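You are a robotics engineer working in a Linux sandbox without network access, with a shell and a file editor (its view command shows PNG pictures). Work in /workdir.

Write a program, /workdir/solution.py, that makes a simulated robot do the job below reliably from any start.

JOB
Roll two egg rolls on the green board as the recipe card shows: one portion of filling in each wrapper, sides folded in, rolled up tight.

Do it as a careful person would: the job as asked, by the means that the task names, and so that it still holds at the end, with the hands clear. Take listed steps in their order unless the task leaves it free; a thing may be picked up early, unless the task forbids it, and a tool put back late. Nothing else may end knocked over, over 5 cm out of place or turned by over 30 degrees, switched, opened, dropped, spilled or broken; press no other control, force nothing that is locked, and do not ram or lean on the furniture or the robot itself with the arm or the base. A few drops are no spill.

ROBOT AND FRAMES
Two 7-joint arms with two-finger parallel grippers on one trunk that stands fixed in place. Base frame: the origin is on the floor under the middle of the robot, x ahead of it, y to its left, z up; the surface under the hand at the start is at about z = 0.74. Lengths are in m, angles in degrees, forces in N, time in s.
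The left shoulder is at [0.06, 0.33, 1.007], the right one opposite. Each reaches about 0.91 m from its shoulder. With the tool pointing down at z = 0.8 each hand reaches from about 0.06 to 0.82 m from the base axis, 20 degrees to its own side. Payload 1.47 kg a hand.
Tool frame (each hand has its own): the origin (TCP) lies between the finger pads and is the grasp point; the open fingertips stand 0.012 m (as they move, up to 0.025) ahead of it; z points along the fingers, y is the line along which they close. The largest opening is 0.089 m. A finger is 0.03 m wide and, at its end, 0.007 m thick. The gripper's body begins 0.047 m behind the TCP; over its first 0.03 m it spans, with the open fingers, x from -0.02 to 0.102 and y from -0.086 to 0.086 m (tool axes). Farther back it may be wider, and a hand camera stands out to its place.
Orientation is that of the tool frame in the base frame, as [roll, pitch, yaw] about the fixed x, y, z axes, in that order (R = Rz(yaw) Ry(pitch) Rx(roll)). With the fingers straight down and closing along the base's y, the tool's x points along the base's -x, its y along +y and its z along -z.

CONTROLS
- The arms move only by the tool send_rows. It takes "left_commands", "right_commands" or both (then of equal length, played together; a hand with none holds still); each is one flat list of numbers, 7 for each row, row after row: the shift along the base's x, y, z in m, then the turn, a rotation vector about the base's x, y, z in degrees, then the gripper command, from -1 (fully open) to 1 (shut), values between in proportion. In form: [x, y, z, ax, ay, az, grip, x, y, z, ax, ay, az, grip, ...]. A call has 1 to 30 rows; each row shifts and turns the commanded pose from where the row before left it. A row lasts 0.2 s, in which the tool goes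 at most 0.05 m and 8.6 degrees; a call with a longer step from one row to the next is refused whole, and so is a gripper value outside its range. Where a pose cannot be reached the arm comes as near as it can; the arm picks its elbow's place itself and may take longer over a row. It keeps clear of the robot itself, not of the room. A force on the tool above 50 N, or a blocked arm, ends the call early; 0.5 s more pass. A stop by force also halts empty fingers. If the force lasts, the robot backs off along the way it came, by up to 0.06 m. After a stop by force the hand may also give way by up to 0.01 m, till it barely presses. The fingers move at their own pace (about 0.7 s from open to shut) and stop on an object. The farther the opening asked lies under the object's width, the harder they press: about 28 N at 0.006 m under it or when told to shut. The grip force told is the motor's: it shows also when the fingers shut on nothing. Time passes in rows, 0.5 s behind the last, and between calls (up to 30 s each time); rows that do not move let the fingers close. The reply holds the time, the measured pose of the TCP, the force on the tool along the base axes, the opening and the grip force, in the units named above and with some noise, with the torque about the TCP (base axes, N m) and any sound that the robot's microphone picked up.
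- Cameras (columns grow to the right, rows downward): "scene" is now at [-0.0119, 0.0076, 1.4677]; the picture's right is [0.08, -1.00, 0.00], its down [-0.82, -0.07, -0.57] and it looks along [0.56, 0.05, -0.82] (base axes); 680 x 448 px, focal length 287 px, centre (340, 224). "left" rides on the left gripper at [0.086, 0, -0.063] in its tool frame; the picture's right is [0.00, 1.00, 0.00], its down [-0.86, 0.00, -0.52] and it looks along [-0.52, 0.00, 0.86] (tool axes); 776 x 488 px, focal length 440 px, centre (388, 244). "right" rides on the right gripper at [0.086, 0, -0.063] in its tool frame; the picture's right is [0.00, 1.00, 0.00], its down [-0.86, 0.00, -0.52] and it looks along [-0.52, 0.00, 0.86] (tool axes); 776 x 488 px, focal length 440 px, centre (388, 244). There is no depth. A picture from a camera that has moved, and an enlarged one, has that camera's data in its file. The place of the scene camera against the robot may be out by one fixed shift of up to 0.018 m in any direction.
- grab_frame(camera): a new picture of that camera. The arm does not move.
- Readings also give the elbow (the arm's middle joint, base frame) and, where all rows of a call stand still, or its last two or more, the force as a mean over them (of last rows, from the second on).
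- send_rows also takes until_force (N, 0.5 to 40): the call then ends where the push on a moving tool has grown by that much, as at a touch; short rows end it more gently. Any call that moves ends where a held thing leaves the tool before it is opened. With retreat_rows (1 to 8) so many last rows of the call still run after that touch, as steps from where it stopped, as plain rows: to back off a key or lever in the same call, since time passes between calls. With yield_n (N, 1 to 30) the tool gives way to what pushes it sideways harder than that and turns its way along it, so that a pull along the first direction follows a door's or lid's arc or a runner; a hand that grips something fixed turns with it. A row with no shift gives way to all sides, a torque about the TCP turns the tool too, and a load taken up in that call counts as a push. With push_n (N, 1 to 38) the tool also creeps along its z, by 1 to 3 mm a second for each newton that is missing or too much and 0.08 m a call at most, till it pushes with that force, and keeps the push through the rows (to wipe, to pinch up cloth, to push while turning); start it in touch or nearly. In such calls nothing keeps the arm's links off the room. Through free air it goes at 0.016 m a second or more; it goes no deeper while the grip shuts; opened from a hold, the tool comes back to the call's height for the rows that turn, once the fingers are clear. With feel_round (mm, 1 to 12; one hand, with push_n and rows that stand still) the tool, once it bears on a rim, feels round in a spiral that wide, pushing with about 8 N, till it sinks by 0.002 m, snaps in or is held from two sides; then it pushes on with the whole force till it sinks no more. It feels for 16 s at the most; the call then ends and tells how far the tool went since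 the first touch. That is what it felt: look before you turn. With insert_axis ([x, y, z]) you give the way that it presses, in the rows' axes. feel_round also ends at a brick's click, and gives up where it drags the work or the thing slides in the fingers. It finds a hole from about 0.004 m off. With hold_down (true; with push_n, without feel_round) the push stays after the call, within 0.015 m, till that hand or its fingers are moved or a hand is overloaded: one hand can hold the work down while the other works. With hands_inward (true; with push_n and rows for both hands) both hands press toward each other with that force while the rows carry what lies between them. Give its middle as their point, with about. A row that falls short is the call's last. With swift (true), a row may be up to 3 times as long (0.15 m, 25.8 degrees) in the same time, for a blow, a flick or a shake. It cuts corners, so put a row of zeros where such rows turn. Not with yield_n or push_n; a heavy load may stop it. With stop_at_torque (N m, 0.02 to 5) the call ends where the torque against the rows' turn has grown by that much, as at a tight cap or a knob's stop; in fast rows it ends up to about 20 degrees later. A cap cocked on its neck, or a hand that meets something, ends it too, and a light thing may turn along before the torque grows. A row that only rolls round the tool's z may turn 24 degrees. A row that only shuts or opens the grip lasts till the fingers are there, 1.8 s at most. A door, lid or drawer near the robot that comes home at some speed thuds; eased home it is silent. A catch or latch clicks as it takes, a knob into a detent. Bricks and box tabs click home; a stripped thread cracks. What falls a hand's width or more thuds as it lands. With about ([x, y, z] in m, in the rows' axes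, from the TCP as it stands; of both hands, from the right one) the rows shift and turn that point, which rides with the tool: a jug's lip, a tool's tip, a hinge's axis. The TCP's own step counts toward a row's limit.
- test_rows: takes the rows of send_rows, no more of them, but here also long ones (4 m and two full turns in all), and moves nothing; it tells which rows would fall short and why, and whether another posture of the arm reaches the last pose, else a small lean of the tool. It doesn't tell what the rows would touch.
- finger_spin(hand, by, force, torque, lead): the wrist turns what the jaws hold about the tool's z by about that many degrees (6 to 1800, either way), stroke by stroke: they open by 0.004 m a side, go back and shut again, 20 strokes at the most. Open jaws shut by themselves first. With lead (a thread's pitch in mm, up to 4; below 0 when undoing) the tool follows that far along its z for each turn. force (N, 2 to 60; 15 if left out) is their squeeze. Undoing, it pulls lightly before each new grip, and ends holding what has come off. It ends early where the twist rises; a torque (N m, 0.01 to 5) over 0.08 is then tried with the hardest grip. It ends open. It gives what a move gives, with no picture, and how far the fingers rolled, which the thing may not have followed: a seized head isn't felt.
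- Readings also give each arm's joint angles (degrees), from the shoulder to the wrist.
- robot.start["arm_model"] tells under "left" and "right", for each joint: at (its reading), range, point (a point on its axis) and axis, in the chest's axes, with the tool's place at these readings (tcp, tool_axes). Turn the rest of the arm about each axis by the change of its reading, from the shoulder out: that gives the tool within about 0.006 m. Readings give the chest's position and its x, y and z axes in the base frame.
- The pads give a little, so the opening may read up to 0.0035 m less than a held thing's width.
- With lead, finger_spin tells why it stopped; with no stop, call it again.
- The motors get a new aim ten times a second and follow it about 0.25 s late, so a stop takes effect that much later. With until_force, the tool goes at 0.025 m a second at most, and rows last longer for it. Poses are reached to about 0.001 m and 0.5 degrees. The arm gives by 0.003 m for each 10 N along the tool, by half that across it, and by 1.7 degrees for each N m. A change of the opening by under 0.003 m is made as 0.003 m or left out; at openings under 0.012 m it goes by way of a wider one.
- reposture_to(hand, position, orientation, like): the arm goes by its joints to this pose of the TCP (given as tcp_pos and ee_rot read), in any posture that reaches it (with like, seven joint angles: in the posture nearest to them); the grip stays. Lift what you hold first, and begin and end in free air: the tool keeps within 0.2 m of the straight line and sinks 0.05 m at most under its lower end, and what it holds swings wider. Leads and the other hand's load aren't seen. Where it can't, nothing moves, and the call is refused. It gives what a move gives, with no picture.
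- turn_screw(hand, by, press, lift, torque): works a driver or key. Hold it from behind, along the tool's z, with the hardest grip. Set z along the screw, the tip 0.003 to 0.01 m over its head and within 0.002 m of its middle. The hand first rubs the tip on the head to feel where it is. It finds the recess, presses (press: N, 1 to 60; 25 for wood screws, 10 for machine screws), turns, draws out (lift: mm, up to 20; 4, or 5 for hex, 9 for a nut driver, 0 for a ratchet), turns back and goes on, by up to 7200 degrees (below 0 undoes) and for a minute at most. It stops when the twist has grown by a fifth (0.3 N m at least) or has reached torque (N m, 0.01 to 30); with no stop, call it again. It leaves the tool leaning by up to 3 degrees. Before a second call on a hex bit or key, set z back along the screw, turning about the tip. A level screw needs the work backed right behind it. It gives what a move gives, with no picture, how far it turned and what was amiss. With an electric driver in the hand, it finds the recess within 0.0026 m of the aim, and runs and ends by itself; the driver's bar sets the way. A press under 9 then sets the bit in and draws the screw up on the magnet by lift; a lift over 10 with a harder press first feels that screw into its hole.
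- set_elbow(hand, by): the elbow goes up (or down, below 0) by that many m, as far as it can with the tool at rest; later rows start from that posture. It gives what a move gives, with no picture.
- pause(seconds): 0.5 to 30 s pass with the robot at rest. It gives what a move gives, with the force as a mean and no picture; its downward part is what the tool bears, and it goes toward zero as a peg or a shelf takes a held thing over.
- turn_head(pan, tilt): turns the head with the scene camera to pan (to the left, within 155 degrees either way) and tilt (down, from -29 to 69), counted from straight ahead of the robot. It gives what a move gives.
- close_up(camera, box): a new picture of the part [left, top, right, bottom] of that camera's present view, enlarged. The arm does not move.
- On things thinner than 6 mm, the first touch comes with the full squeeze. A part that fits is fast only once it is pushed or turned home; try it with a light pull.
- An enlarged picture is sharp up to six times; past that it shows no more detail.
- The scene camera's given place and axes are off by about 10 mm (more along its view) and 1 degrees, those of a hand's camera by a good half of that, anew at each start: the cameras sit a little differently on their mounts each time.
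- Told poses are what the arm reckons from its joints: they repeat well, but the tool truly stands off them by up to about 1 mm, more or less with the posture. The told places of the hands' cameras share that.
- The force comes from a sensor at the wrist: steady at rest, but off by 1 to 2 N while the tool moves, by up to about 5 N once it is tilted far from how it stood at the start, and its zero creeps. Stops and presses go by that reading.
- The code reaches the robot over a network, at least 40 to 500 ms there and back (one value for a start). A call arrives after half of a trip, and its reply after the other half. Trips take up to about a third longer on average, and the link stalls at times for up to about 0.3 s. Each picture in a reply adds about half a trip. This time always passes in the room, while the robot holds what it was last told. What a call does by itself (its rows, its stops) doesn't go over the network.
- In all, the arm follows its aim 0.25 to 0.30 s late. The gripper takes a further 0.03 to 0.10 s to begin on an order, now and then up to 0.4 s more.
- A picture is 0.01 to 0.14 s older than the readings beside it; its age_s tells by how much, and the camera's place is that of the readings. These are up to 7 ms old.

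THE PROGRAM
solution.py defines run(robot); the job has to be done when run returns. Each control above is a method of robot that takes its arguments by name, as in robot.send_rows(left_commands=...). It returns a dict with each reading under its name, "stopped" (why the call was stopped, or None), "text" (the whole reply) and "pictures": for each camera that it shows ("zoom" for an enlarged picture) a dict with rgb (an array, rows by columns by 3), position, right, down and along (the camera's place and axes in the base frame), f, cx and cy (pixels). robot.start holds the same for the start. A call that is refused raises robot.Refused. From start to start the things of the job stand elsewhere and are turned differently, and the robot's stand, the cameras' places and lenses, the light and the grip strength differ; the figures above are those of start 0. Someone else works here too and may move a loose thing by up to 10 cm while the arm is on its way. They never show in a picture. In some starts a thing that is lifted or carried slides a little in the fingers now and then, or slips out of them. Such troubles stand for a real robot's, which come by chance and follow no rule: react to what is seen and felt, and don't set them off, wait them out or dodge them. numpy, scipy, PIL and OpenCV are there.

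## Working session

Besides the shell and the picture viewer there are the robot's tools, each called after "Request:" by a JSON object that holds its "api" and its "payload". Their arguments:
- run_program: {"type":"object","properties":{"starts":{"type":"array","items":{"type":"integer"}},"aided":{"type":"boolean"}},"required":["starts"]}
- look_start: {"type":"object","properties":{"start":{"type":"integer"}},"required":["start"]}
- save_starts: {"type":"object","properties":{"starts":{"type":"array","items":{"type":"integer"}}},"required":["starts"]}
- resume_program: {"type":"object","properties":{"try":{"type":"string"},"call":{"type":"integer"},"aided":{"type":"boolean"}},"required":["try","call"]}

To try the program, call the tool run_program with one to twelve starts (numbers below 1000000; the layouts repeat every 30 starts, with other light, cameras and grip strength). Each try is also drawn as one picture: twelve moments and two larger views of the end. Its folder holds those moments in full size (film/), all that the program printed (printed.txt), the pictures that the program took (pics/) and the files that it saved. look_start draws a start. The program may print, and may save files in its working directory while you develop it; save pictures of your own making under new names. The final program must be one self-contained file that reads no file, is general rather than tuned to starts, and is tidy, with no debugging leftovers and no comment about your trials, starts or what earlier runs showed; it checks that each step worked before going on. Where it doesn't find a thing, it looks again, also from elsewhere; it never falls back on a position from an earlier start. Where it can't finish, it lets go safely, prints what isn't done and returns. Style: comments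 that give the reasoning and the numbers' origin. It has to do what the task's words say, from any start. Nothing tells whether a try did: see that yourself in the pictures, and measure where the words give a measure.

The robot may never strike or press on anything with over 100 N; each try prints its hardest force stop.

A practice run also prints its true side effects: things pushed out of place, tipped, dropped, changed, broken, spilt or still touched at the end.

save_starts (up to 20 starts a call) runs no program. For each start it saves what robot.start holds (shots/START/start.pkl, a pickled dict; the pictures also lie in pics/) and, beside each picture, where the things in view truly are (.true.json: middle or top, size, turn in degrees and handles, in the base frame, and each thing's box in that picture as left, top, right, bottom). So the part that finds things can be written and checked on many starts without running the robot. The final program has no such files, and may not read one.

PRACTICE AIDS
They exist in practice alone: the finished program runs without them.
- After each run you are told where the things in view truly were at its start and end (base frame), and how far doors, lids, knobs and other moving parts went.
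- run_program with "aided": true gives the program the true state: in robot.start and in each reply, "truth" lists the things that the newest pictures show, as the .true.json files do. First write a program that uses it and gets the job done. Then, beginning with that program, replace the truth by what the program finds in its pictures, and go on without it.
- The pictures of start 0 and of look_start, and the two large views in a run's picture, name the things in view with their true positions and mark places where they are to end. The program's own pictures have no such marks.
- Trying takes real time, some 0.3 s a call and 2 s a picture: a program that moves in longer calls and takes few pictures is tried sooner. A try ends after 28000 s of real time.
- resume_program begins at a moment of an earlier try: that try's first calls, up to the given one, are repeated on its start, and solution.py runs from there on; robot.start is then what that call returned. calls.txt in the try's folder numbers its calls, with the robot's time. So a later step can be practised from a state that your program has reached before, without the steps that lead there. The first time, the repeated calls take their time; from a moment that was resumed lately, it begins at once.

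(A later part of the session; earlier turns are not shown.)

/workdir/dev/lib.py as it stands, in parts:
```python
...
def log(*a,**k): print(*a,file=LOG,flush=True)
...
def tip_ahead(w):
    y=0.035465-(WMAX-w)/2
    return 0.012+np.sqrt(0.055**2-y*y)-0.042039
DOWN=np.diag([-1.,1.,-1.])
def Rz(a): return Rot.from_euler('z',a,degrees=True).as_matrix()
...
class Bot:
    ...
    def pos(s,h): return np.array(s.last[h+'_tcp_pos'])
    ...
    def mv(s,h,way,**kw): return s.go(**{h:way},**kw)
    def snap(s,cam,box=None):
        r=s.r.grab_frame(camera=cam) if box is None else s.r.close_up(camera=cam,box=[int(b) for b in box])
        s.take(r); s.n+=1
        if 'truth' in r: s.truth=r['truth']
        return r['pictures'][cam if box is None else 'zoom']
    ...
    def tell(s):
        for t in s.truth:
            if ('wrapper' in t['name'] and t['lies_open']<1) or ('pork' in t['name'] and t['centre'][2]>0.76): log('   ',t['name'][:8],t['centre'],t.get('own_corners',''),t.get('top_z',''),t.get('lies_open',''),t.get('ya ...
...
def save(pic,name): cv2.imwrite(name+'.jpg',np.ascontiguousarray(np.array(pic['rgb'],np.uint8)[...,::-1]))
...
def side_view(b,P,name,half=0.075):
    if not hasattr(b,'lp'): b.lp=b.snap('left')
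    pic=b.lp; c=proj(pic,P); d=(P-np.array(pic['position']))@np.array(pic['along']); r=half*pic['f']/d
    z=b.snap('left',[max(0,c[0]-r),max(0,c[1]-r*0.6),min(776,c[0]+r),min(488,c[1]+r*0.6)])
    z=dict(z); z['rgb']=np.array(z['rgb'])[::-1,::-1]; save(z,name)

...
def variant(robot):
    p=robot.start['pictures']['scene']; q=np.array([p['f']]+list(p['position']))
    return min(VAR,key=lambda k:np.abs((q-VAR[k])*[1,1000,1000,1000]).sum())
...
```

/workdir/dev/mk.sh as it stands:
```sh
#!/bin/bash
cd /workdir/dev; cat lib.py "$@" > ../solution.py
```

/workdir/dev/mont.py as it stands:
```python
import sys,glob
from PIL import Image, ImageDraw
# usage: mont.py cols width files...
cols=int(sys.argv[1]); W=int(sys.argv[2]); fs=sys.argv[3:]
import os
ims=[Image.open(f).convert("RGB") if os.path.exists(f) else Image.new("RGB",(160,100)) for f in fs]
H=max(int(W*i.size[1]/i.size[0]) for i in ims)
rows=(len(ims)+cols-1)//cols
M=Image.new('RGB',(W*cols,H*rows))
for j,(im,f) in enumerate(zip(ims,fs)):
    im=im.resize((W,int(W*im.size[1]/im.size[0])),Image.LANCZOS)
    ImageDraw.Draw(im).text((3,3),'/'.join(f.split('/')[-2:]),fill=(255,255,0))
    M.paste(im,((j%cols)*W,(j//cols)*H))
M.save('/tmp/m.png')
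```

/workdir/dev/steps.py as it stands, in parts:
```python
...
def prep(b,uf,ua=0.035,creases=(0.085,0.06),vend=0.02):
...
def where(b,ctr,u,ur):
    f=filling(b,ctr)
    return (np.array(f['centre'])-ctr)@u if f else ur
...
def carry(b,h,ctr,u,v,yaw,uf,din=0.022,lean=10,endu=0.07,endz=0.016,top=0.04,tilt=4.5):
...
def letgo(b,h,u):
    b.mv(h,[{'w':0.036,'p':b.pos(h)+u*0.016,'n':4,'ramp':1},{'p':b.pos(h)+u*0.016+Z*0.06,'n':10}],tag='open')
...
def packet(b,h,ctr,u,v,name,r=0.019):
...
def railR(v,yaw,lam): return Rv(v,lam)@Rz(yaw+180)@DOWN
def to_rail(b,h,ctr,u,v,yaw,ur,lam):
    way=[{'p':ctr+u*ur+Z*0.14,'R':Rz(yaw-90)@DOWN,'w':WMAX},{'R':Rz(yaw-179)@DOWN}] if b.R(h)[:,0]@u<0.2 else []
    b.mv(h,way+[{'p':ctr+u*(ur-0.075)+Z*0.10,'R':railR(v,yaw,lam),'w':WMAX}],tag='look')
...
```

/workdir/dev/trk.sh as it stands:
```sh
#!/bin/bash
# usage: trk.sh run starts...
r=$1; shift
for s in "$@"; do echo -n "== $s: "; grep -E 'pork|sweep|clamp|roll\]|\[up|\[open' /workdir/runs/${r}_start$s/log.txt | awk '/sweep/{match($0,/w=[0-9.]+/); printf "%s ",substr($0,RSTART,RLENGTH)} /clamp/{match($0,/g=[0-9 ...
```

View /tmp/m.png

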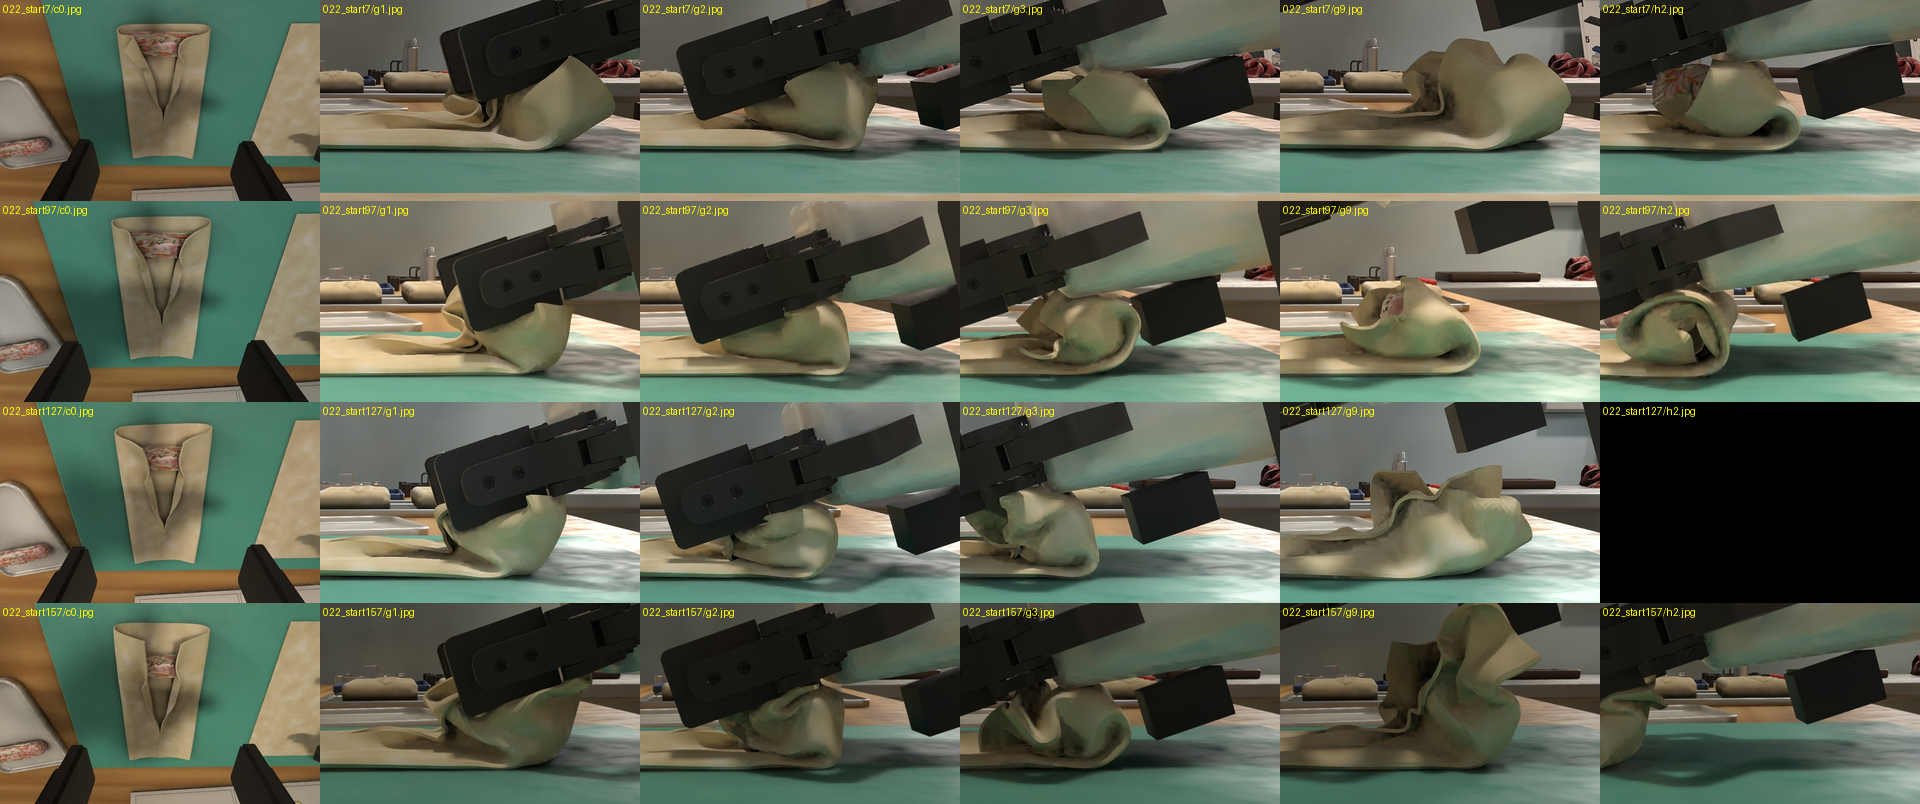

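```bash
cd /workdir; python3 dev/mont.py 4 480 runs/022_start97/{ht,h1,h2,it}.jpg runs/022_start37/{ht,h2,h9,it}.jpg runs/022_start67/{g3,ht}.jpg runs/017_start7/{f1,f2}.jpg
```

```text
(no output)
```

View /tmp/m.png

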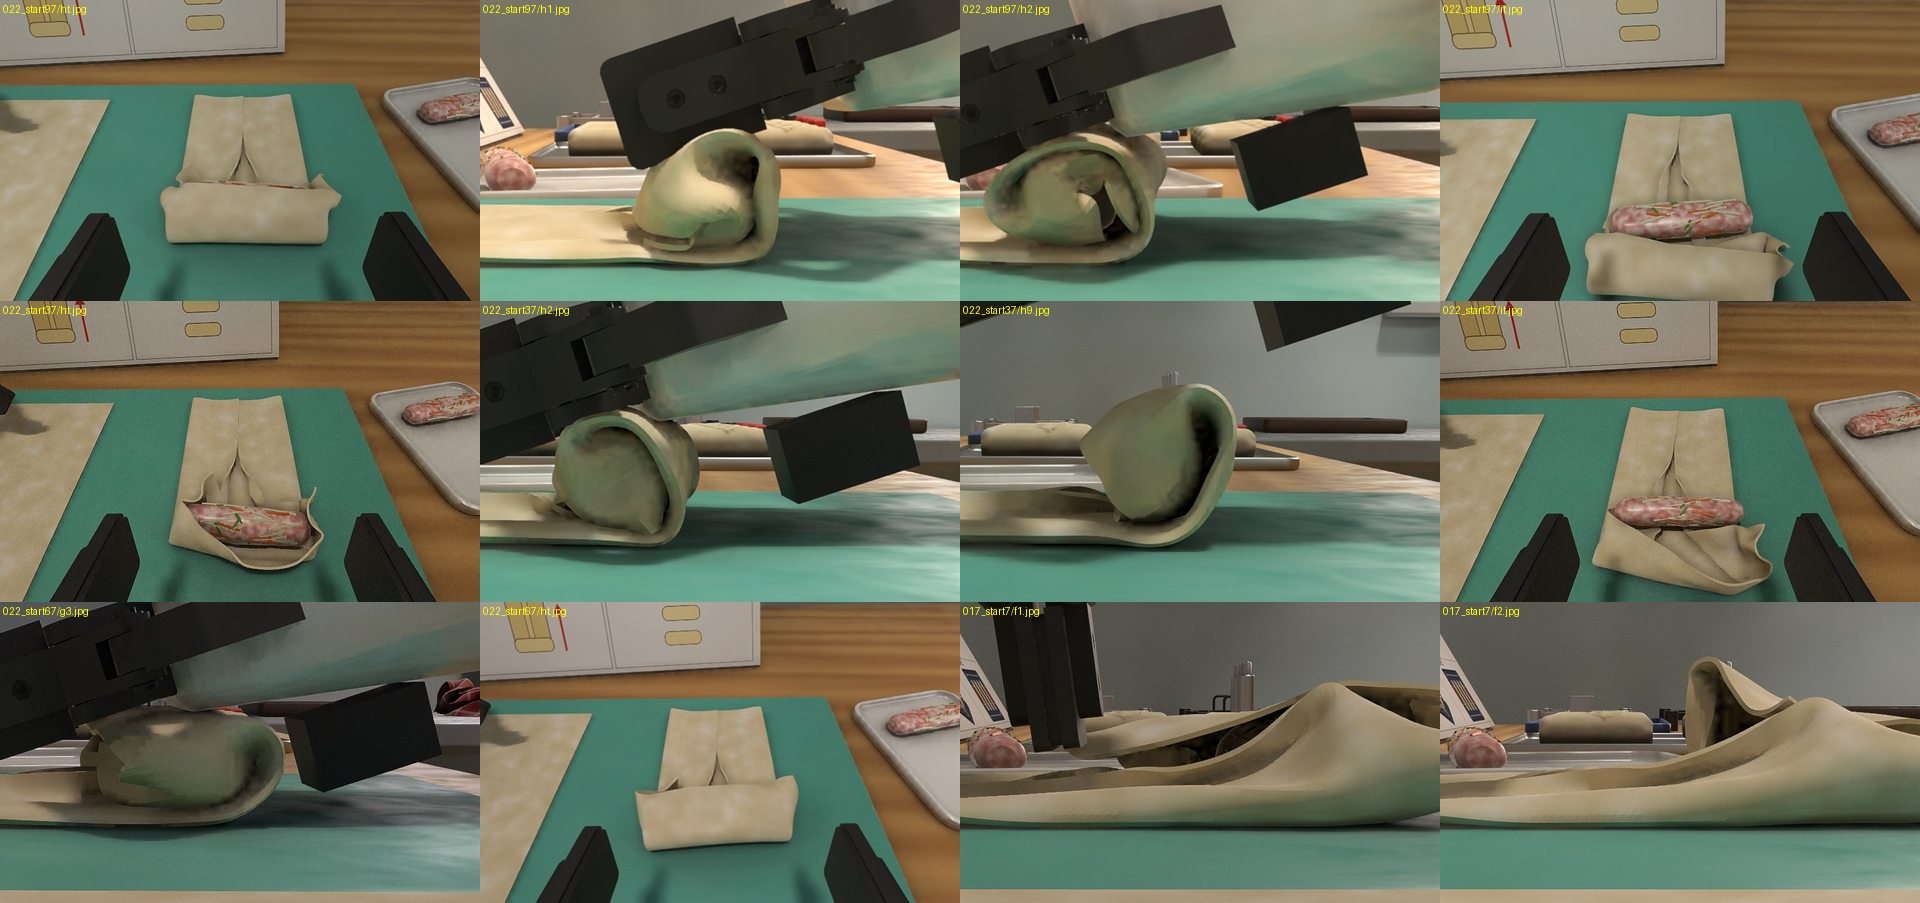

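```bash
cd /workdir/dev; cat >> steps.py <<'EOF'

FACE=0.028
def glide_path(ctr,u,v,yaw,ur,s0,adv,w,phi=18,zc=0.036,zc1=0.040,r=0.018,nose=0.012,ds=0.0018):
    """s: contact's place along the finger outline, <0 on the tip face, >0 on the side"""
    out=[]; ta=tip_ahead(w)
    def pose(a,s,lam,ph,z):
        R=railR(v,yaw,lam); ph=np.radians(ph)
        c=ctr+u*(ur+a+r*np.sin(ph))+Z*(z+r*(np.cos(ph)-1))
        q=np.array([-0.014-min(s,0),0,ta-max(s,0)])
        return {'p':c-R@q,'R':R}
    n=int(np.ceil(adv/ds)); prev=s0
    for k in range(n+1):
        a=adv*k/n; s=s0+a; z=zc+(zc1-zc)*min(1,a/0.03)
        if prev<0<=s:
            for lam in np.linspace(phi,phi-90,14)[1:-1]: out.append(pose(-s0,0,lam,phi,z))
        ph=phi if s<=0.01 else min(phi,np.degrees(np.arcsin(min(1,(z-nose)/s))))
        out.append(pose(a,s,ph if s<0 else ph-90,ph,z)); prev=s
    return out
def glide(b,h,ctr,u,v,yaw,ur,name,s0,adv,F=6,w=0.055,parts=3,**kw):
    path=glide_path(ctr,u,v,yaw,ur,s0,adv,w,**kw); p0=path[0]['p']
    b.mv(h,[{'p':p0+Z*0.04,'R':path[0]['R'],'w':w},{'p':p0+Z*0.008,'step':0.015}],tag='over')
    b.mv(h,{'p':b.pos(h)-Z*0.03,'n':8},until_force=2.5,tag='touch')
    b.mv(h,{'n':3},push_n=F,insert_axis=[0,0,-1],tag='press'); P=ctr+u*(ur+adv/2)+Z*0.02
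    log('   dz',round(b.pos(h)[2]-p0[2],4))
    side_view(b,P,name+'0',half=0.09); b.tell()
    cuts=np.linspace(0,len(path)-1,parts+1).astype(int)
    for i in range(parts):
        dz=Z*(b.pos(h)[2]-path[cuts[i]]['p'][2])
        b.mv(h,[{'p':q['p']+dz,'R':q['R']} for q in path[cuts[i]+1:cuts[i+1]+1]],push_n=F,insert_axis=[0,0,-1],tag='roll')
        side_view(b,P,name+str(i+1),half=0.09); b.tell()
    b.mv(h,[{'p':b.pos(h)+Z*0.016,'n':8},{'p':b.pos(h)+Z*0.05,'n':3}],tag='up'); side_view(b,P,name+'9',half=0.09); b.tell()
EOF
cat > e17.py <<'EOF'
def run(robot):
    b=Bot(robot); k=variant(robot)
    df,w,a1,F,pin={0:(.028,.055,.068,6,0),1:(.028,.045,.075,6,0),2:(.033,.055,.075,6,0),3:(.033,.065,.075,9,0),4:(.038,.055,.075,6,0),5:(.038,.045,.08,9,0),6:(.044,.055,.08,6,0),7:(.050,.055,0,6,1),8:(.060,.065,0,6,1)}[k]
    uf=df-0.1075; cre=df>0.058
    ctr,u,v,yaw,h=prep(b,uf,ua=0.04,creases=(0.085-uf,0.06,-0.097-uf) if cre else (0.085-uf,0.11,0.065) if df<0.045 else (0.085-uf,0.07),vend=0.016)
    uf=where(b,ctr,u,uf)
    if pin:
        carry(b,h,ctr,u,v,yaw,uf,din=0.026 if cre else 0.022,endu=0.092 if cre else 0.088,endz=0.010 if cre else 0.016,tilt=4.5 if cre else 3,top=0.04); letgo(b,h,u)
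        side_view(b,ctr+u*(uf+0.05)+Z*0.02,'g9',half=0.09); b.tell()
    else:
        to_rail(b,h,ctr,u,v,yaw,uf+0.05,-72)
        glide(b,h,ctr,u,v,yaw,uf-0.002,'g',0.002,a1,F=F,w=w,zc=0.026,zc1=0.031,r=0.014)
    ur=where(b,ctr,u,uf+0.054)
    to_rail(b,h,ctr,u,v,yaw,ur,-72)
    ur2,far,vc,sk=packet(b,h,ctr,u,v,'ht'); log('   true ur',round(ur,4))
    if ur<uf+0.035 or far>0.13: return
    glide(b,h,ctr+v*vc,u,v,yaw,ur,'h',-FACE,far-0.012-ur,F=F,w=max(w,0.055),parts=4,zc=0.032)
    to_rail(b,h,ctr,u,v,yaw,0.085,-72); packet(b,h,ctr,u,v,'zt')
    b.mv(h,{'p':ctr+Z*0.12+u*0.07,'R':Rz(yaw-179)@DOWN}); save(b.snap(h),'t'); b.tell()
EOF
./mk.sh steps.py e17.py
```

```text
(no output)
```

Request:
{"api": "run_program", "payload": {"starts": [7,37,67,97,127,157,187,217,247], "aided": true}}

```text
start 7: the program ran to its end; ended at 105 s after 51 calls; force stops 0; side effects: none; picture: runs/023_start7/film.png
truly, at the start (base frame, m): square wrapper middle [0.482, 0.239, 0.753], its own corners [[0.375, 0.348, 0.753], [0.373, 0.133, 0.753], [0.588, 0.13, 0.753], [0.59, 0.345, 0.753]], 100% lying open; square wrapper middle [0.479, -0.011, 0.753], its own corners [[0.373, 0.098, 0.753], [0.371, -0.117, 0.753], [0.586, -0.12, 0.753], [0.588, 0.095, 0.753]], 100% lying open; pork filling portion middle [0.499, -0.268, 0.756], turned -78.0 degrees; pork filling portion middle [0.568, -0.253, 0.756], turned -78.0 degrees; square filling dish middle [0.534, -0.261, 0.746], turned -78.0 degrees; green rolling board middle [0.481, 0.114, 0.746], turned -91.0 degrees; mini egg roll middle [0.51, -0.51, 0.757], turned 0.0 degrees; mini egg roll middle [0.39, -0.51, 0.757], turned 0.0 degrees; mini egg roll middle [0.51, -0.562, 0.757], turned 0.0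 degrees; recipe card middle [0.783, 0.137, 0.873], turned -86.0 degrees; mini egg roll middle [0.39, -0.562, 0.757], turned 0.0 degrees; small baking sheet middle [0.45, -0.588, 0.745], turned -90.0 degrees; mini egg roll middle [0.51, -0.614, 0.757], turned 0.0 degrees; mini egg roll middle [0.39, -0.614, 0.757], turned 0.0 degrees
truly, at the end (base frame, m): square wrapper middle [0.482, 0.239, 0.753], its own corners [[0.375, 0.348, 0.753], [0.373, 0.133, 0.753], [0.588, 0.13, 0.753], [0.59, 0.345, 0.753]], 100% lying open; square wrapper middle [0.499, -0.015, 0.758], its own corners [[0.424, -0.008, 0.781], [0.433, -0.038, 0.785], [0.603, -0.016, 0.755], [0.602, -0.02, 0.757]], 50% lying open; pork filling portion middle [0.424, -0.016, 0.765], turned -91.0 degrees; pork filling portion middle [0.568, -0.254, 0.756], turned -78.0 degrees; green rolling board middle [0.481, 0.114, 0.746], turned -91.0 degrees; recipe card middle [0.783, 0.137, 0.873], turned -86.0 degrees; square filling dish middle [0.534, -0.261, 0.746], turned -78.0 degrees

start 37: the program crashed; ended at 43 s after 20 calls; force stops 0; side effects: none; picture: runs/023_start37/film.png
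truly, at the start (base frame, m): square wrapper middle [0.482, 0.239, 0.753], its own corners [[0.375, 0.348, 0.753], [0.373, 0.133, 0.753], [0.588, 0.13, 0.753], [0.59, 0.345, 0.753]], 100% lying open; square wrapper middle [0.479, -0.011, 0.753], its own corners [[0.373, 0.098, 0.753], [0.371, -0.117, 0.753], [0.586, -0.12, 0.753], [0.588, 0.095, 0.753]], 100% lying open; pork filling portion middle [0.499, -0.268, 0.756], turned -78.0 degrees; pork filling portion middle [0.568, -0.253, 0.756], turned -78.0 degrees; green rolling board middle [0.481, 0.114, 0.746], turned -91.0 degrees; square filling dish middle [0.534, -0.261, 0.746], turned -78.0 degrees; recipe card middle [0.783, 0.137, 0.873], turned -86.0 degrees
truly, at the end (base frame, m): square wrapper middle [0.482, 0.239, 0.753], its own corners [[0.375, 0.348, 0.753], [0.373, 0.133, 0.753], [0.588, 0.13, 0.753], [0.59, 0.345, 0.753]], 100% lying open; square wrapper middle [0.479, -0.011, 0.756], its own corners [[0.374, -0.008, 0.767], [0.375, -0.012, 0.77], [0.586, -0.014, 0.755], [0.586, -0.013, 0.756]], 50% lying open; pork filling portion middle [0.454, -0.197, 0.764], turned -82.0 degrees; pork filling portion middle [0.568, -0.253, 0.756], turned -78.0 degrees; green rolling board middle [0.481, 0.114, 0.746], turned -91.0 degrees; square filling dish middle [0.534, -0.261, 0.746], turned -78.0 degrees; recipe card middle [0.783, 0.137, 0.873], turned -86.0 degrees
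Traceback (most recent call last):
  File "solution.py", line 499, in run
    ctr,u,v,yaw,h=prep(b,uf,ua=0.04,creases=(0.085-uf,0.06,-0.097-uf) if cre else (0.085-uf,0.11,0.065) if df<0.045 else (0.085-uf,0.07),vend=0.016)
                  ~~~~^^^^^^^^^^^^^^^^^^^^^^^^^^^^^^^^^^^^^^^^^^^^^^^^^^^^^^^^^^^^^^^^^^^^^^^^^^^^^^^^^^^^^^^^^^^^^^^^^^^^^^^^^^^^^^^^^^^^^^^^^^^^^^
  File "solution.py", line 231, in prep
    f=filling(b,ctr); ctr=ctr+v*((np.array(f['centre'])-ctr)@v)
                                           ~^^^^^^^^^^
TypeError: 'NoneType' object is not subscriptable

start 67: the program ran to its end; ended at 142 s after 68 calls; force stops 0; side effects: none; picture: runs/023_start67/film.png
truly, at the start (base frame, m): square wrapper middle [0.482, 0.239, 0.753], its own corners [[0.375, 0.348, 0.753], [0.373, 0.133, 0.753], [0.588, 0.13, 0.753], [0.59, 0.345, 0.753]], 100% lying open; square wrapper middle [0.479, -0.011, 0.753], its own corners [[0.373, 0.098, 0.753], [0.371, -0.117, 0.753], [0.586, -0.12, 0.753], [0.588, 0.095, 0.753]], 100% lying open; pork filling portion middle [0.499, -0.268, 0.756], turned -78.0 degrees; pork filling portion middle [0.568, -0.253, 0.756], turned -78.0 degrees; square filling dish middle [0.534, -0.261, 0.746], turned -78.0 degrees; green rolling board middle [0.481, 0.114, 0.746], turned -91.0 degrees; mini egg roll middle [0.39, -0.51, 0.757], turned 0.0 degrees; recipe card middle [0.783, 0.137, 0.873], turned -86.0 degrees; mini egg roll middle [0.51, -0.51, 0.757], turned 0.0 degrees
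truly, at the end (base frame, m): square wrapper middle [0.482, 0.239, 0.753], its own corners [[0.375, 0.348, 0.753], [0.373, 0.133, 0.753], [0.588, 0.13, 0.753], [0.59, 0.345, 0.753]], 100% lying open; square wrapper middle [0.534, -0.023, 0.767], its own corners [[0.512, 0.043, 0.765], [0.514, -0.075, 0.759], [0.597, -0.024, 0.755], [0.592, -0.02, 0.765]], 25% lying open; pork filling portion middle [0.568, -0.253, 0.756], turned -78.0 degrees; green rolling board middle [0.481, 0.114, 0.746], turned -91.0 degrees; square filling dish middle [0.534, -0.261, 0.746], turned -78.0 degrees; recipe card middle [0.783, 0.137, 0.873], turned -86.0 degrees

start 97: the program ran to its end; ended at 124 s after 71 calls; force stops 0; side effects: none; picture: runs/023_start97/film.png
truly, at the start (base frame, m): square wrapper middle [0.482, 0.239, 0.753], its own corners [[0.375, 0.348, 0.753], [0.373, 0.133, 0.753], [0.588, 0.13, 0.753], [0.59, 0.345, 0.753]], 100% lying open; square wrapper middle [0.479, -0.011, 0.753], its own corners [[0.373, 0.098, 0.753], [0.371, -0.117, 0.753], [0.586, -0.12, 0.753], [0.588, 0.095, 0.753]], 100% lying open; pork filling portion middle [0.499, -0.268, 0.756], turned -78.0 degrees; pork filling portion middle [0.568, -0.253, 0.756], turned -78.0 degrees; green rolling board middle [0.481, 0.114, 0.746], turned -91.0 degrees; square filling dish middle [0.534, -0.261, 0.746], turned -78.0 degrees; mini egg roll middle [0.39, -0.51, 0.757], turned 0.0 degrees; mini egg roll middle [0.51, -0.51, 0.757], turned 0.0 degrees; recipe card middle [0.783, 0.137, 0.873], turned -86.0 degrees; mini egg roll middle [0.39, -0.562, 0.757], turned 0.0 degrees; mini egg roll middle [0.51, -0.562, 0.757], turned 0.0 degrees; small baking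 sheet middle [0.45, -0.588, 0.745], turned -90.0 degrees; mini egg roll middle [0.39, -0.614, 0.757], turned 0.0 degrees; mini egg roll middle [0.51, -0.614, 0.757], turned 0.0 degrees
truly, at the end (base frame, m): square wrapper middle [0.482, 0.239, 0.753], its own corners [[0.375, 0.348, 0.753], [0.373, 0.133, 0.753], [0.588, 0.13, 0.753], [0.59, 0.345, 0.753]], 100% lying open; square wrapper middle [0.573, -0.018, 0.766], its own corners [[0.55, 0.021, 0.778], [0.548, -0.052, 0.758], [0.628, -0.02, 0.755], [0.626, -0.017, 0.755]], 22% lying open; pork filling portion middle [0.565, -0.019, 0.769], turned -90.0 degrees; pork filling portion middle [0.568, -0.253, 0.756], turned -78.0 degrees; green rolling board middle [0.481, 0.114, 0.746], turned -91.0 degrees; recipe card middle [0.783, 0.137, 0.873], turned -86.0 degrees; square filling dish middle [0.534, -0.261, 0.746], turned -78.0 degrees

start 127: the program ran to its end; ended at 93 s after 50 calls; force stops 0; side effects: none; picture: runs/023_start127/film.png
truly, at the start (base frame, m): square wrapper middle [0.482, 0.239, 0.753], its own corners [[0.375, 0.348, 0.753], [0.373, 0.133, 0.753], [0.588, 0.13, 0.753], [0.59, 0.345, 0.753]], 100% lying open; square wrapper middle [0.479, -0.011, 0.753], its own corners [[0.373, 0.098, 0.753], [0.371, -0.117, 0.753], [0.586, -0.12, 0.753], [0.588, 0.095, 0.753]], 100% lying open; pork filling portion middle [0.499, -0.268, 0.756], turned -78.0 degrees; pork filling portion middle [0.568, -0.253, 0.756], turned -78.0 degrees; square filling dish middle [0.534, -0.261, 0.746], turned -78.0 degrees; green rolling board middle [0.481, 0.114, 0.746], turned -91.0 degrees; mini egg roll middle [0.51, -0.51, 0.757], turned 0.0 degrees; mini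 egg roll middle [0.39, -0.51, 0.757], turned 0.0 degrees; mini egg roll middle [0.51, -0.562, 0.757], turned 0.0 degrees; mini egg roll middle [0.39, -0.562, 0.757], turned 0.0 degrees
truly, at the end (base frame, m): square wrapper middle [0.482, 0.239, 0.753], its own corners [[0.375, 0.348, 0.753], [0.373, 0.133, 0.753], [0.588, 0.13, 0.753], [0.59, 0.345, 0.753]], 100% lying open; square wrapper middle [0.509, -0.016, 0.76], its own corners [[0.496, 0.008, 0.777], [0.484, -0.061, 0.773], [0.602, -0.011, 0.755], [0.595, -0.017, 0.757]], 41% lying open; pork filling portion middle [0.568, -0.253, 0.756], turned -78.0 degrees; green rolling board middle [0.481, 0.114, 0.746], turned -91.0 degrees; recipe card middle [0.783, 0.137, 0.873], turned -86.0 degrees; square filling dish middle [0.534, -0.261, 0.746], turned -78.0 degrees

start 157: the program ran to its end; ended at 131 s after 68 calls; force stops 0; side effects: none; picture: runs/023_start157/film.png
truly, at the start (base frame, m): square wrapper middle [0.482, 0.239, 0.753], its own corners [[0.375, 0.348, 0.753], [0.373, 0.133, 0.753], [0.588, 0.13, 0.753], [0.59, 0.345, 0.753]], 100% lying open; square wrapper middle [0.479, -0.011, 0.753], its own corners [[0.373, 0.098, 0.753], [0.371, -0.117, 0.753], [0.586, -0.12, 0.753], [0.588, 0.095, 0.753]], 100% lying open; pork filling portion middle [0.499, -0.268, 0.756], turned -78.0 degrees; pork filling portion middle [0.568, -0.253, 0.756], turned -78.0 degrees; green rolling board middle [0.481, 0.114, 0.746], turned -91.0 degrees; square filling dish middle [0.534, -0.261, 0.746], turned -78.0 degrees; recipe card middle [0.783, 0.137, 0.873], turned -86.0 degrees; mini egg roll middle [0.39, -0.51, 0.757], turned 0.0 degrees; mini egg roll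 middle [0.51, -0.51, 0.757], turned 0.0 degrees
truly, at the end (base frame, m): square wrapper middle [0.482, 0.239, 0.753], its own corners [[0.375, 0.348, 0.753], [0.373, 0.133, 0.753], [0.588, 0.13, 0.753], [0.59, 0.345, 0.753]], 100% lying open; square wrapper middle [0.593, -0.018, 0.767], its own corners [[0.575, 0.009, 0.759], [0.571, -0.052, 0.774], [0.644, -0.018, 0.751], [0.64, -0.013, 0.765]], 20% lying open; pork filling portion middle [0.568, -0.253, 0.756], turned -78.0 degrees; green rolling board middle [0.481, 0.114, 0.746], turned -91.0 degrees; square filling dish middle [0.534, -0.261, 0.746], turned -78.0 degrees; recipe card middle [0.783, 0.137, 0.873], turned -86.0 degrees

start 187: the program ran to its end; ended at 96 s after 53 calls; force stops 0; side effects: none; picture: runs/023_start187/film.png
truly, at the start (base frame, m): square wrapper middle [0.482, 0.239, 0.753], its own corners [[0.375, 0.348, 0.753], [0.373, 0.133, 0.753], [0.588, 0.13, 0.753], [0.59, 0.345, 0.753]], 100% lying open; square wrapper middle [0.479, -0.011, 0.753], its own corners [[0.373, 0.098, 0.753], [0.371, -0.117, 0.753], [0.586, -0.12, 0.753], [0.588, 0.095, 0.753]], 100% lying open; pork filling portion middle [0.499, -0.268, 0.756], turned -78.0 degrees; pork filling portion middle [0.568, -0.253, 0.756], turned -78.0 degrees; square filling dish middle [0.534, -0.261, 0.746], turned -78.0 degrees; green rolling board middle [0.481, 0.114, 0.746], turned -91.0 degrees; mini egg roll middle [0.51, -0.51, 0.757], turned 0.0 degrees; mini egg roll middle [0.39, -0.51, 0.757], turned 0.0 degrees; recipe card middle [0.783, 0.137, 0.873], turned -86.0 degrees; mini egg roll middle [0.51, -0.562, 0.757], turned 0.0 degrees; mini egg roll middle [0.39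, -0.562, 0.757], turned 0.0 degrees; small baking sheet middle [0.45, -0.588, 0.745], turned -90.0 degrees
truly, at the end (base frame, m): square wrapper middle [0.482, 0.239, 0.753], its own corners [[0.375, 0.348, 0.753], [0.373, 0.133, 0.753], [0.588, 0.13, 0.753], [0.59, 0.345, 0.753]], 100% lying open; square wrapper middle [0.521, -0.014, 0.76], its own corners [[0.505, 0.003, 0.768], [0.518, -0.046, 0.771], [0.609, -0.016, 0.755], [0.608, -0.019, 0.757]], 37% lying open; pork filling portion middle [0.568, -0.253, 0.756], turned -78.0 degrees; green rolling board middle [0.481, 0.114, 0.746], turned -91.0 degrees; square filling dish middle [0.534, -0.261, 0.746], turned -78.0 degrees; recipe card middle [0.783, 0.137, 0.873], turned -86.0 degrees

start 217: the program ran to its end; ended at 115 s after 60 calls; force stops 0; side effects: none; picture: runs/023_start217/film.png
truly, at the start (base frame, m): square wrapper middle [0.482, 0.239, 0.753], its own corners [[0.375, 0.348, 0.753], [0.373, 0.133, 0.753], [0.588, 0.13, 0.753], [0.59, 0.345, 0.753]], 100% lying open; square wrapper middle [0.479, -0.011, 0.753], its own corners [[0.373, 0.098, 0.753], [0.371, -0.117, 0.753], [0.586, -0.12, 0.753], [0.588, 0.095, 0.753]], 100% lying open; pork filling portion middle [0.499, -0.268, 0.756], turned -78.0 degrees; pork filling portion middle [0.568, -0.253, 0.756], turned -78.0 degrees; green rolling board middle [0.481, 0.114, 0.746], turned -91.0 degrees; square filling dish middle [0.534, -0.261, 0.746], turned -78.0 degrees; recipe card middle [0.783, 0.137, 0.873], turned -86.0 degrees; mini egg roll middle [0.39, -0.51, 0.757], turned 0.0 degrees; mini egg roll middle [0.51, -0.51, 0.757], turned 0.0 degrees
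truly, at the end (base frame, m): square wrapper middle [0.482, 0.239, 0.753], its own corners [[0.375, 0.348, 0.753], [0.373, 0.133, 0.753], [0.588, 0.13, 0.753], [0.59, 0.345, 0.753]], 100% lying open; square wrapper middle [0.567, -0.024, 0.762], its own corners [[0.613, 0.021, 0.759], [0.566, -0.127, 0.758], [0.634, -0.019, 0.754], [0.633, -0.018, 0.767]], 34% lying open; pork filling portion middle [0.568, -0.253, 0.756], turned -78.0 degrees; green rolling board middle [0.481, 0.114, 0.746], turned -91.0 degrees; square filling dish middle [0.534, -0.261, 0.746], turned -78.0 degrees; recipe card middle [0.783, 0.137, 0.873], turned -86.0 degrees

start 247: the program crashed; ended at 43 s after 19 calls; force stops 0; side effects: none; picture: runs/023_start247/film.png
truly, at the start (base frame, m): square wrapper middle [0.482, 0.239, 0.753], its own corners [[0.375, 0.348, 0.753], [0.373, 0.133, 0.753], [0.588, 0.13, 0.753], [0.59, 0.345, 0.753]], 100% lying open; square wrapper middle [0.479, -0.011, 0.753], its own corners [[0.373, 0.098, 0.753], [0.371, -0.117, 0.753], [0.586, -0.12, 0.753], [0.588, 0.095, 0.753]], 100% lying open; pork filling portion middle [0.499, -0.268, 0.756], turned -78.0 degrees; pork filling portion middle [0.568, -0.253, 0.756], turned -78.0 degrees; green rolling board middle [0.481, 0.114, 0.746], turned -91.0 degrees; square filling dish middle [0.534, -0.261, 0.746], turned -78.0 degrees; recipe card middle [0.783, 0.137, 0.873], turned -86.0 degrees
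truly, at the end (base frame, m): square wrapper middle [0.482, 0.239, 0.753], its own corners [[0.375, 0.348, 0.753], [0.373, 0.133, 0.753], [0.588, 0.13, 0.753], [0.59, 0.345, 0.753]], 100% lying open; square wrapper middle [0.479, -0.012, 0.756], its own corners [[0.372, -0.009, 0.759], [0.375, -0.006, 0.757], [0.587, -0.014, 0.755], [0.584, -0.018, 0.757]], 50% lying open; pork filling portion middle [0.504, -0.26, 0.757], turned -75.0 degrees; pork filling portion middle [0.568, -0.253, 0.756], turned -78.0 degrees; green rolling board middle [0.481, 0.114, 0.746], turned -91.0 degrees; square filling dish middle [0.534, -0.261, 0.746], turned -78.0 degrees; recipe card middle [0.783, 0.137, 0.873], turned -86.0 degrees
Traceback (most recent call last):
  File "solution.py", line 499, in run
    ctr,u,v,yaw,h=prep(b,uf,ua=0.04,creases=(0.085-uf,0.06,-0.097-uf) if cre else (0.085-uf,0.11,0.065) if df<0.045 else (0.085-uf,0.07),vend=0.016)
                  ~~~~^^^^^^^^^^^^^^^^^^^^^^^^^^^^^^^^^^^^^^^^^^^^^^^^^^^^^^^^^^^^^^^^^^^^^^^^^^^^^^^^^^^^^^^^^^^^^^^^^^^^^^^^^^^^^^^^^^^^^^^^^^^^^^
  File "solution.py", line 231, in prep
    f=filling(b,ctr); ctr=ctr+v*((np.array(f['centre'])-ctr)@v)
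                                           ~^^^^^^^^^^
TypeError: 'NoneType' object is not subscriptable
```

```bash
cd /workdir; dev/trk.sh 023 7 37 67 97 127 157 187 217 247; for s in 7 37 67 97 127 157 187 217 247; do echo -n "$s: "; grep -E 'packet|roll\]|true ur|dz' runs/023_start$s/log.txt | sed -E 's/.*F=/F=/; s/ w=.*//; s/ +/ /g' | tr '\n' ';' | cut -c1-500; echo; done; fs=""; for s in 7 37 67 97 127 157 187 217 247; do for n in g3 g9 ht h2 h4 h9 t; do fs="$fs runs/023_start$s/$n.jpg"; done; done; python3 dev/mont.py 7 280 $fs
```

```text
== 7: w=0.0029 4,0 w=0.0029 | 4,0 | | | | 4,0 4,1 411,35 43,65 457,123 | 424,1 
== 37: w=0.0027 454,75 w=0.0027 | 454,75 
== 67: w=0.0028 405,1 w=0.0028 | 406,0 | | | 407,1 407,1 423,53 437,102 464,155 | 474,167 474,165 501,84 509,57 534,22 561,101 | 53,32 53,32 
== 97: w=0.0027 405,1 w=0.0027 | 407,0 | | | | | 407,0 407,1 424,54 444,141 468,152 | 47,164 471,159 499,74 515,24 541,61 582,85 | 565,12 565,12 
== 127: w=0.0027 41,0 w=0.0031 | 412,0 | | | 412,1 413,2 424,38 444,84 469,148 | 464,134 
== 157: w=0.0027 411,1 w=0.0027 | 413,0 | | | 413,0 414,2 435,68 457,156 482,130 | 481,171 482,167 505,102 515,78 542,1 597,7 | 588,32 588,32 
== 187: w=0.0028 415,1 w=0.0032 | 416,0 | | | | | | 416,0 417,0 426,30 446,87 482,136 | 485,142 
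== 217: w=0.0027 422,0 w=0.0032 | 425,0 | | 425,1 w=0.0032 | 475,168 476,165 504,88 505,88 508,82 553,151 | 553,157 553,157 
== 247: w=0.0028 w=0.0032 
7:  dz -0.0;F=[-0.1, 0.4, 1.1];F=[-2.7, 0.8, 7.3];F=[-0.2, -0.4, 7.2]; packet ur -0.0684 far 0.1370 vc -0.0085 skew 5.1 len 0.100; true ur -0.0554;

37: 
67:  dz -0.0;F=[-1.2, -0.3, 3.0];F=[-0.5, 1.6, 7.4];F=[-3.1, 0.3, 7.1]; packet ur -0.0299 far 0.1020 vc -0.0045 skew -0.0 len 0.124; true ur -0.0054; dz -0.0049;F=[0.8, 0.4, 4.1];F=[0.7, 0.8, 4.0];F=[-0.3, -0.2, 5.1];F=[0.2, 1.1, 6.8]; packet ur 0.0344 far 0.1100 vc -0.0170 skew 0.0 len 0.147;

97:  dz -0.0004;F=[-0.7, 0.0, 5.0];F=[-0.9, 0.7, 9.2];F=[-4.4, -0.9, 10.6]; packet ur -0.0249 far 0.1160 vc -0.0080 skew -0.9 len 0.121; true ur -0.0094; dz -0.0042;F=[2.8, 0.4, 9.8];F=[0.4, -0.4, 7.3];F=[-1.4, 0.3, 10.0];F=[-0.5, -0.4, 2.2];F=[-4.1, -0.6, 9.6]; packet ur 0.0767 far 0.1370 vc -0.0085 skew 0.0 len 0.130;

127:  dz 0.0003;F=[-1.1, -0.6, 5.3];F=[-1.8, -0.2, 10.5];F=[-3.4, 0.1, 6.1]; packet ur -0.0236 far 0.1370 vc -0.0110 skew -2.5 len 0.129; true ur -0.0154;

157:  dz -0.0006;F=[-1.0, 0.3, 7.8];F=[-0.1, 0.8, 7.8];F=[-4.4, 0.3, 11.8]; packet ur -0.0079 far 0.1140 vc -0.0050 skew 0.0 len 0.115; true ur 0.0016; dz -0.005;F=[0.4, 0.3, 4.5];F=[-0.1, 0.7, 11.0];F=[0.5, 0.1, 5.0];F=[-4.2, 0.1, 9.5]; packet ur 0.1011 far 0.1370 vc -0.0015 skew 1.0 len 0.128;

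187:  dz 0.0003;F=[3.1, -0.5, 2.3];F=[3.0, -1.9, 7.1];F=[1.3, -0.3, 7.0]; packet ur -0.0041 far 0.1370 vc -0.0025 skew -0.1 len 0.114; true ur 0.0055;

217:  packet ur -0.0022 far 0.1050 vc -0.0090 skew -1.7 len 0.115; true ur -0.0044; dz -0.003;F=[-0.4, -0.1, 4.0];F=[0.4, 0.5, 2.2];F=[0.5, 0.5, 1.5];F=[-2.2, 1.2, 6.3]; packet ur 0.0597 far 0.1370 vc -0.0270 skew 7.7 len 0.147;

247: 
```

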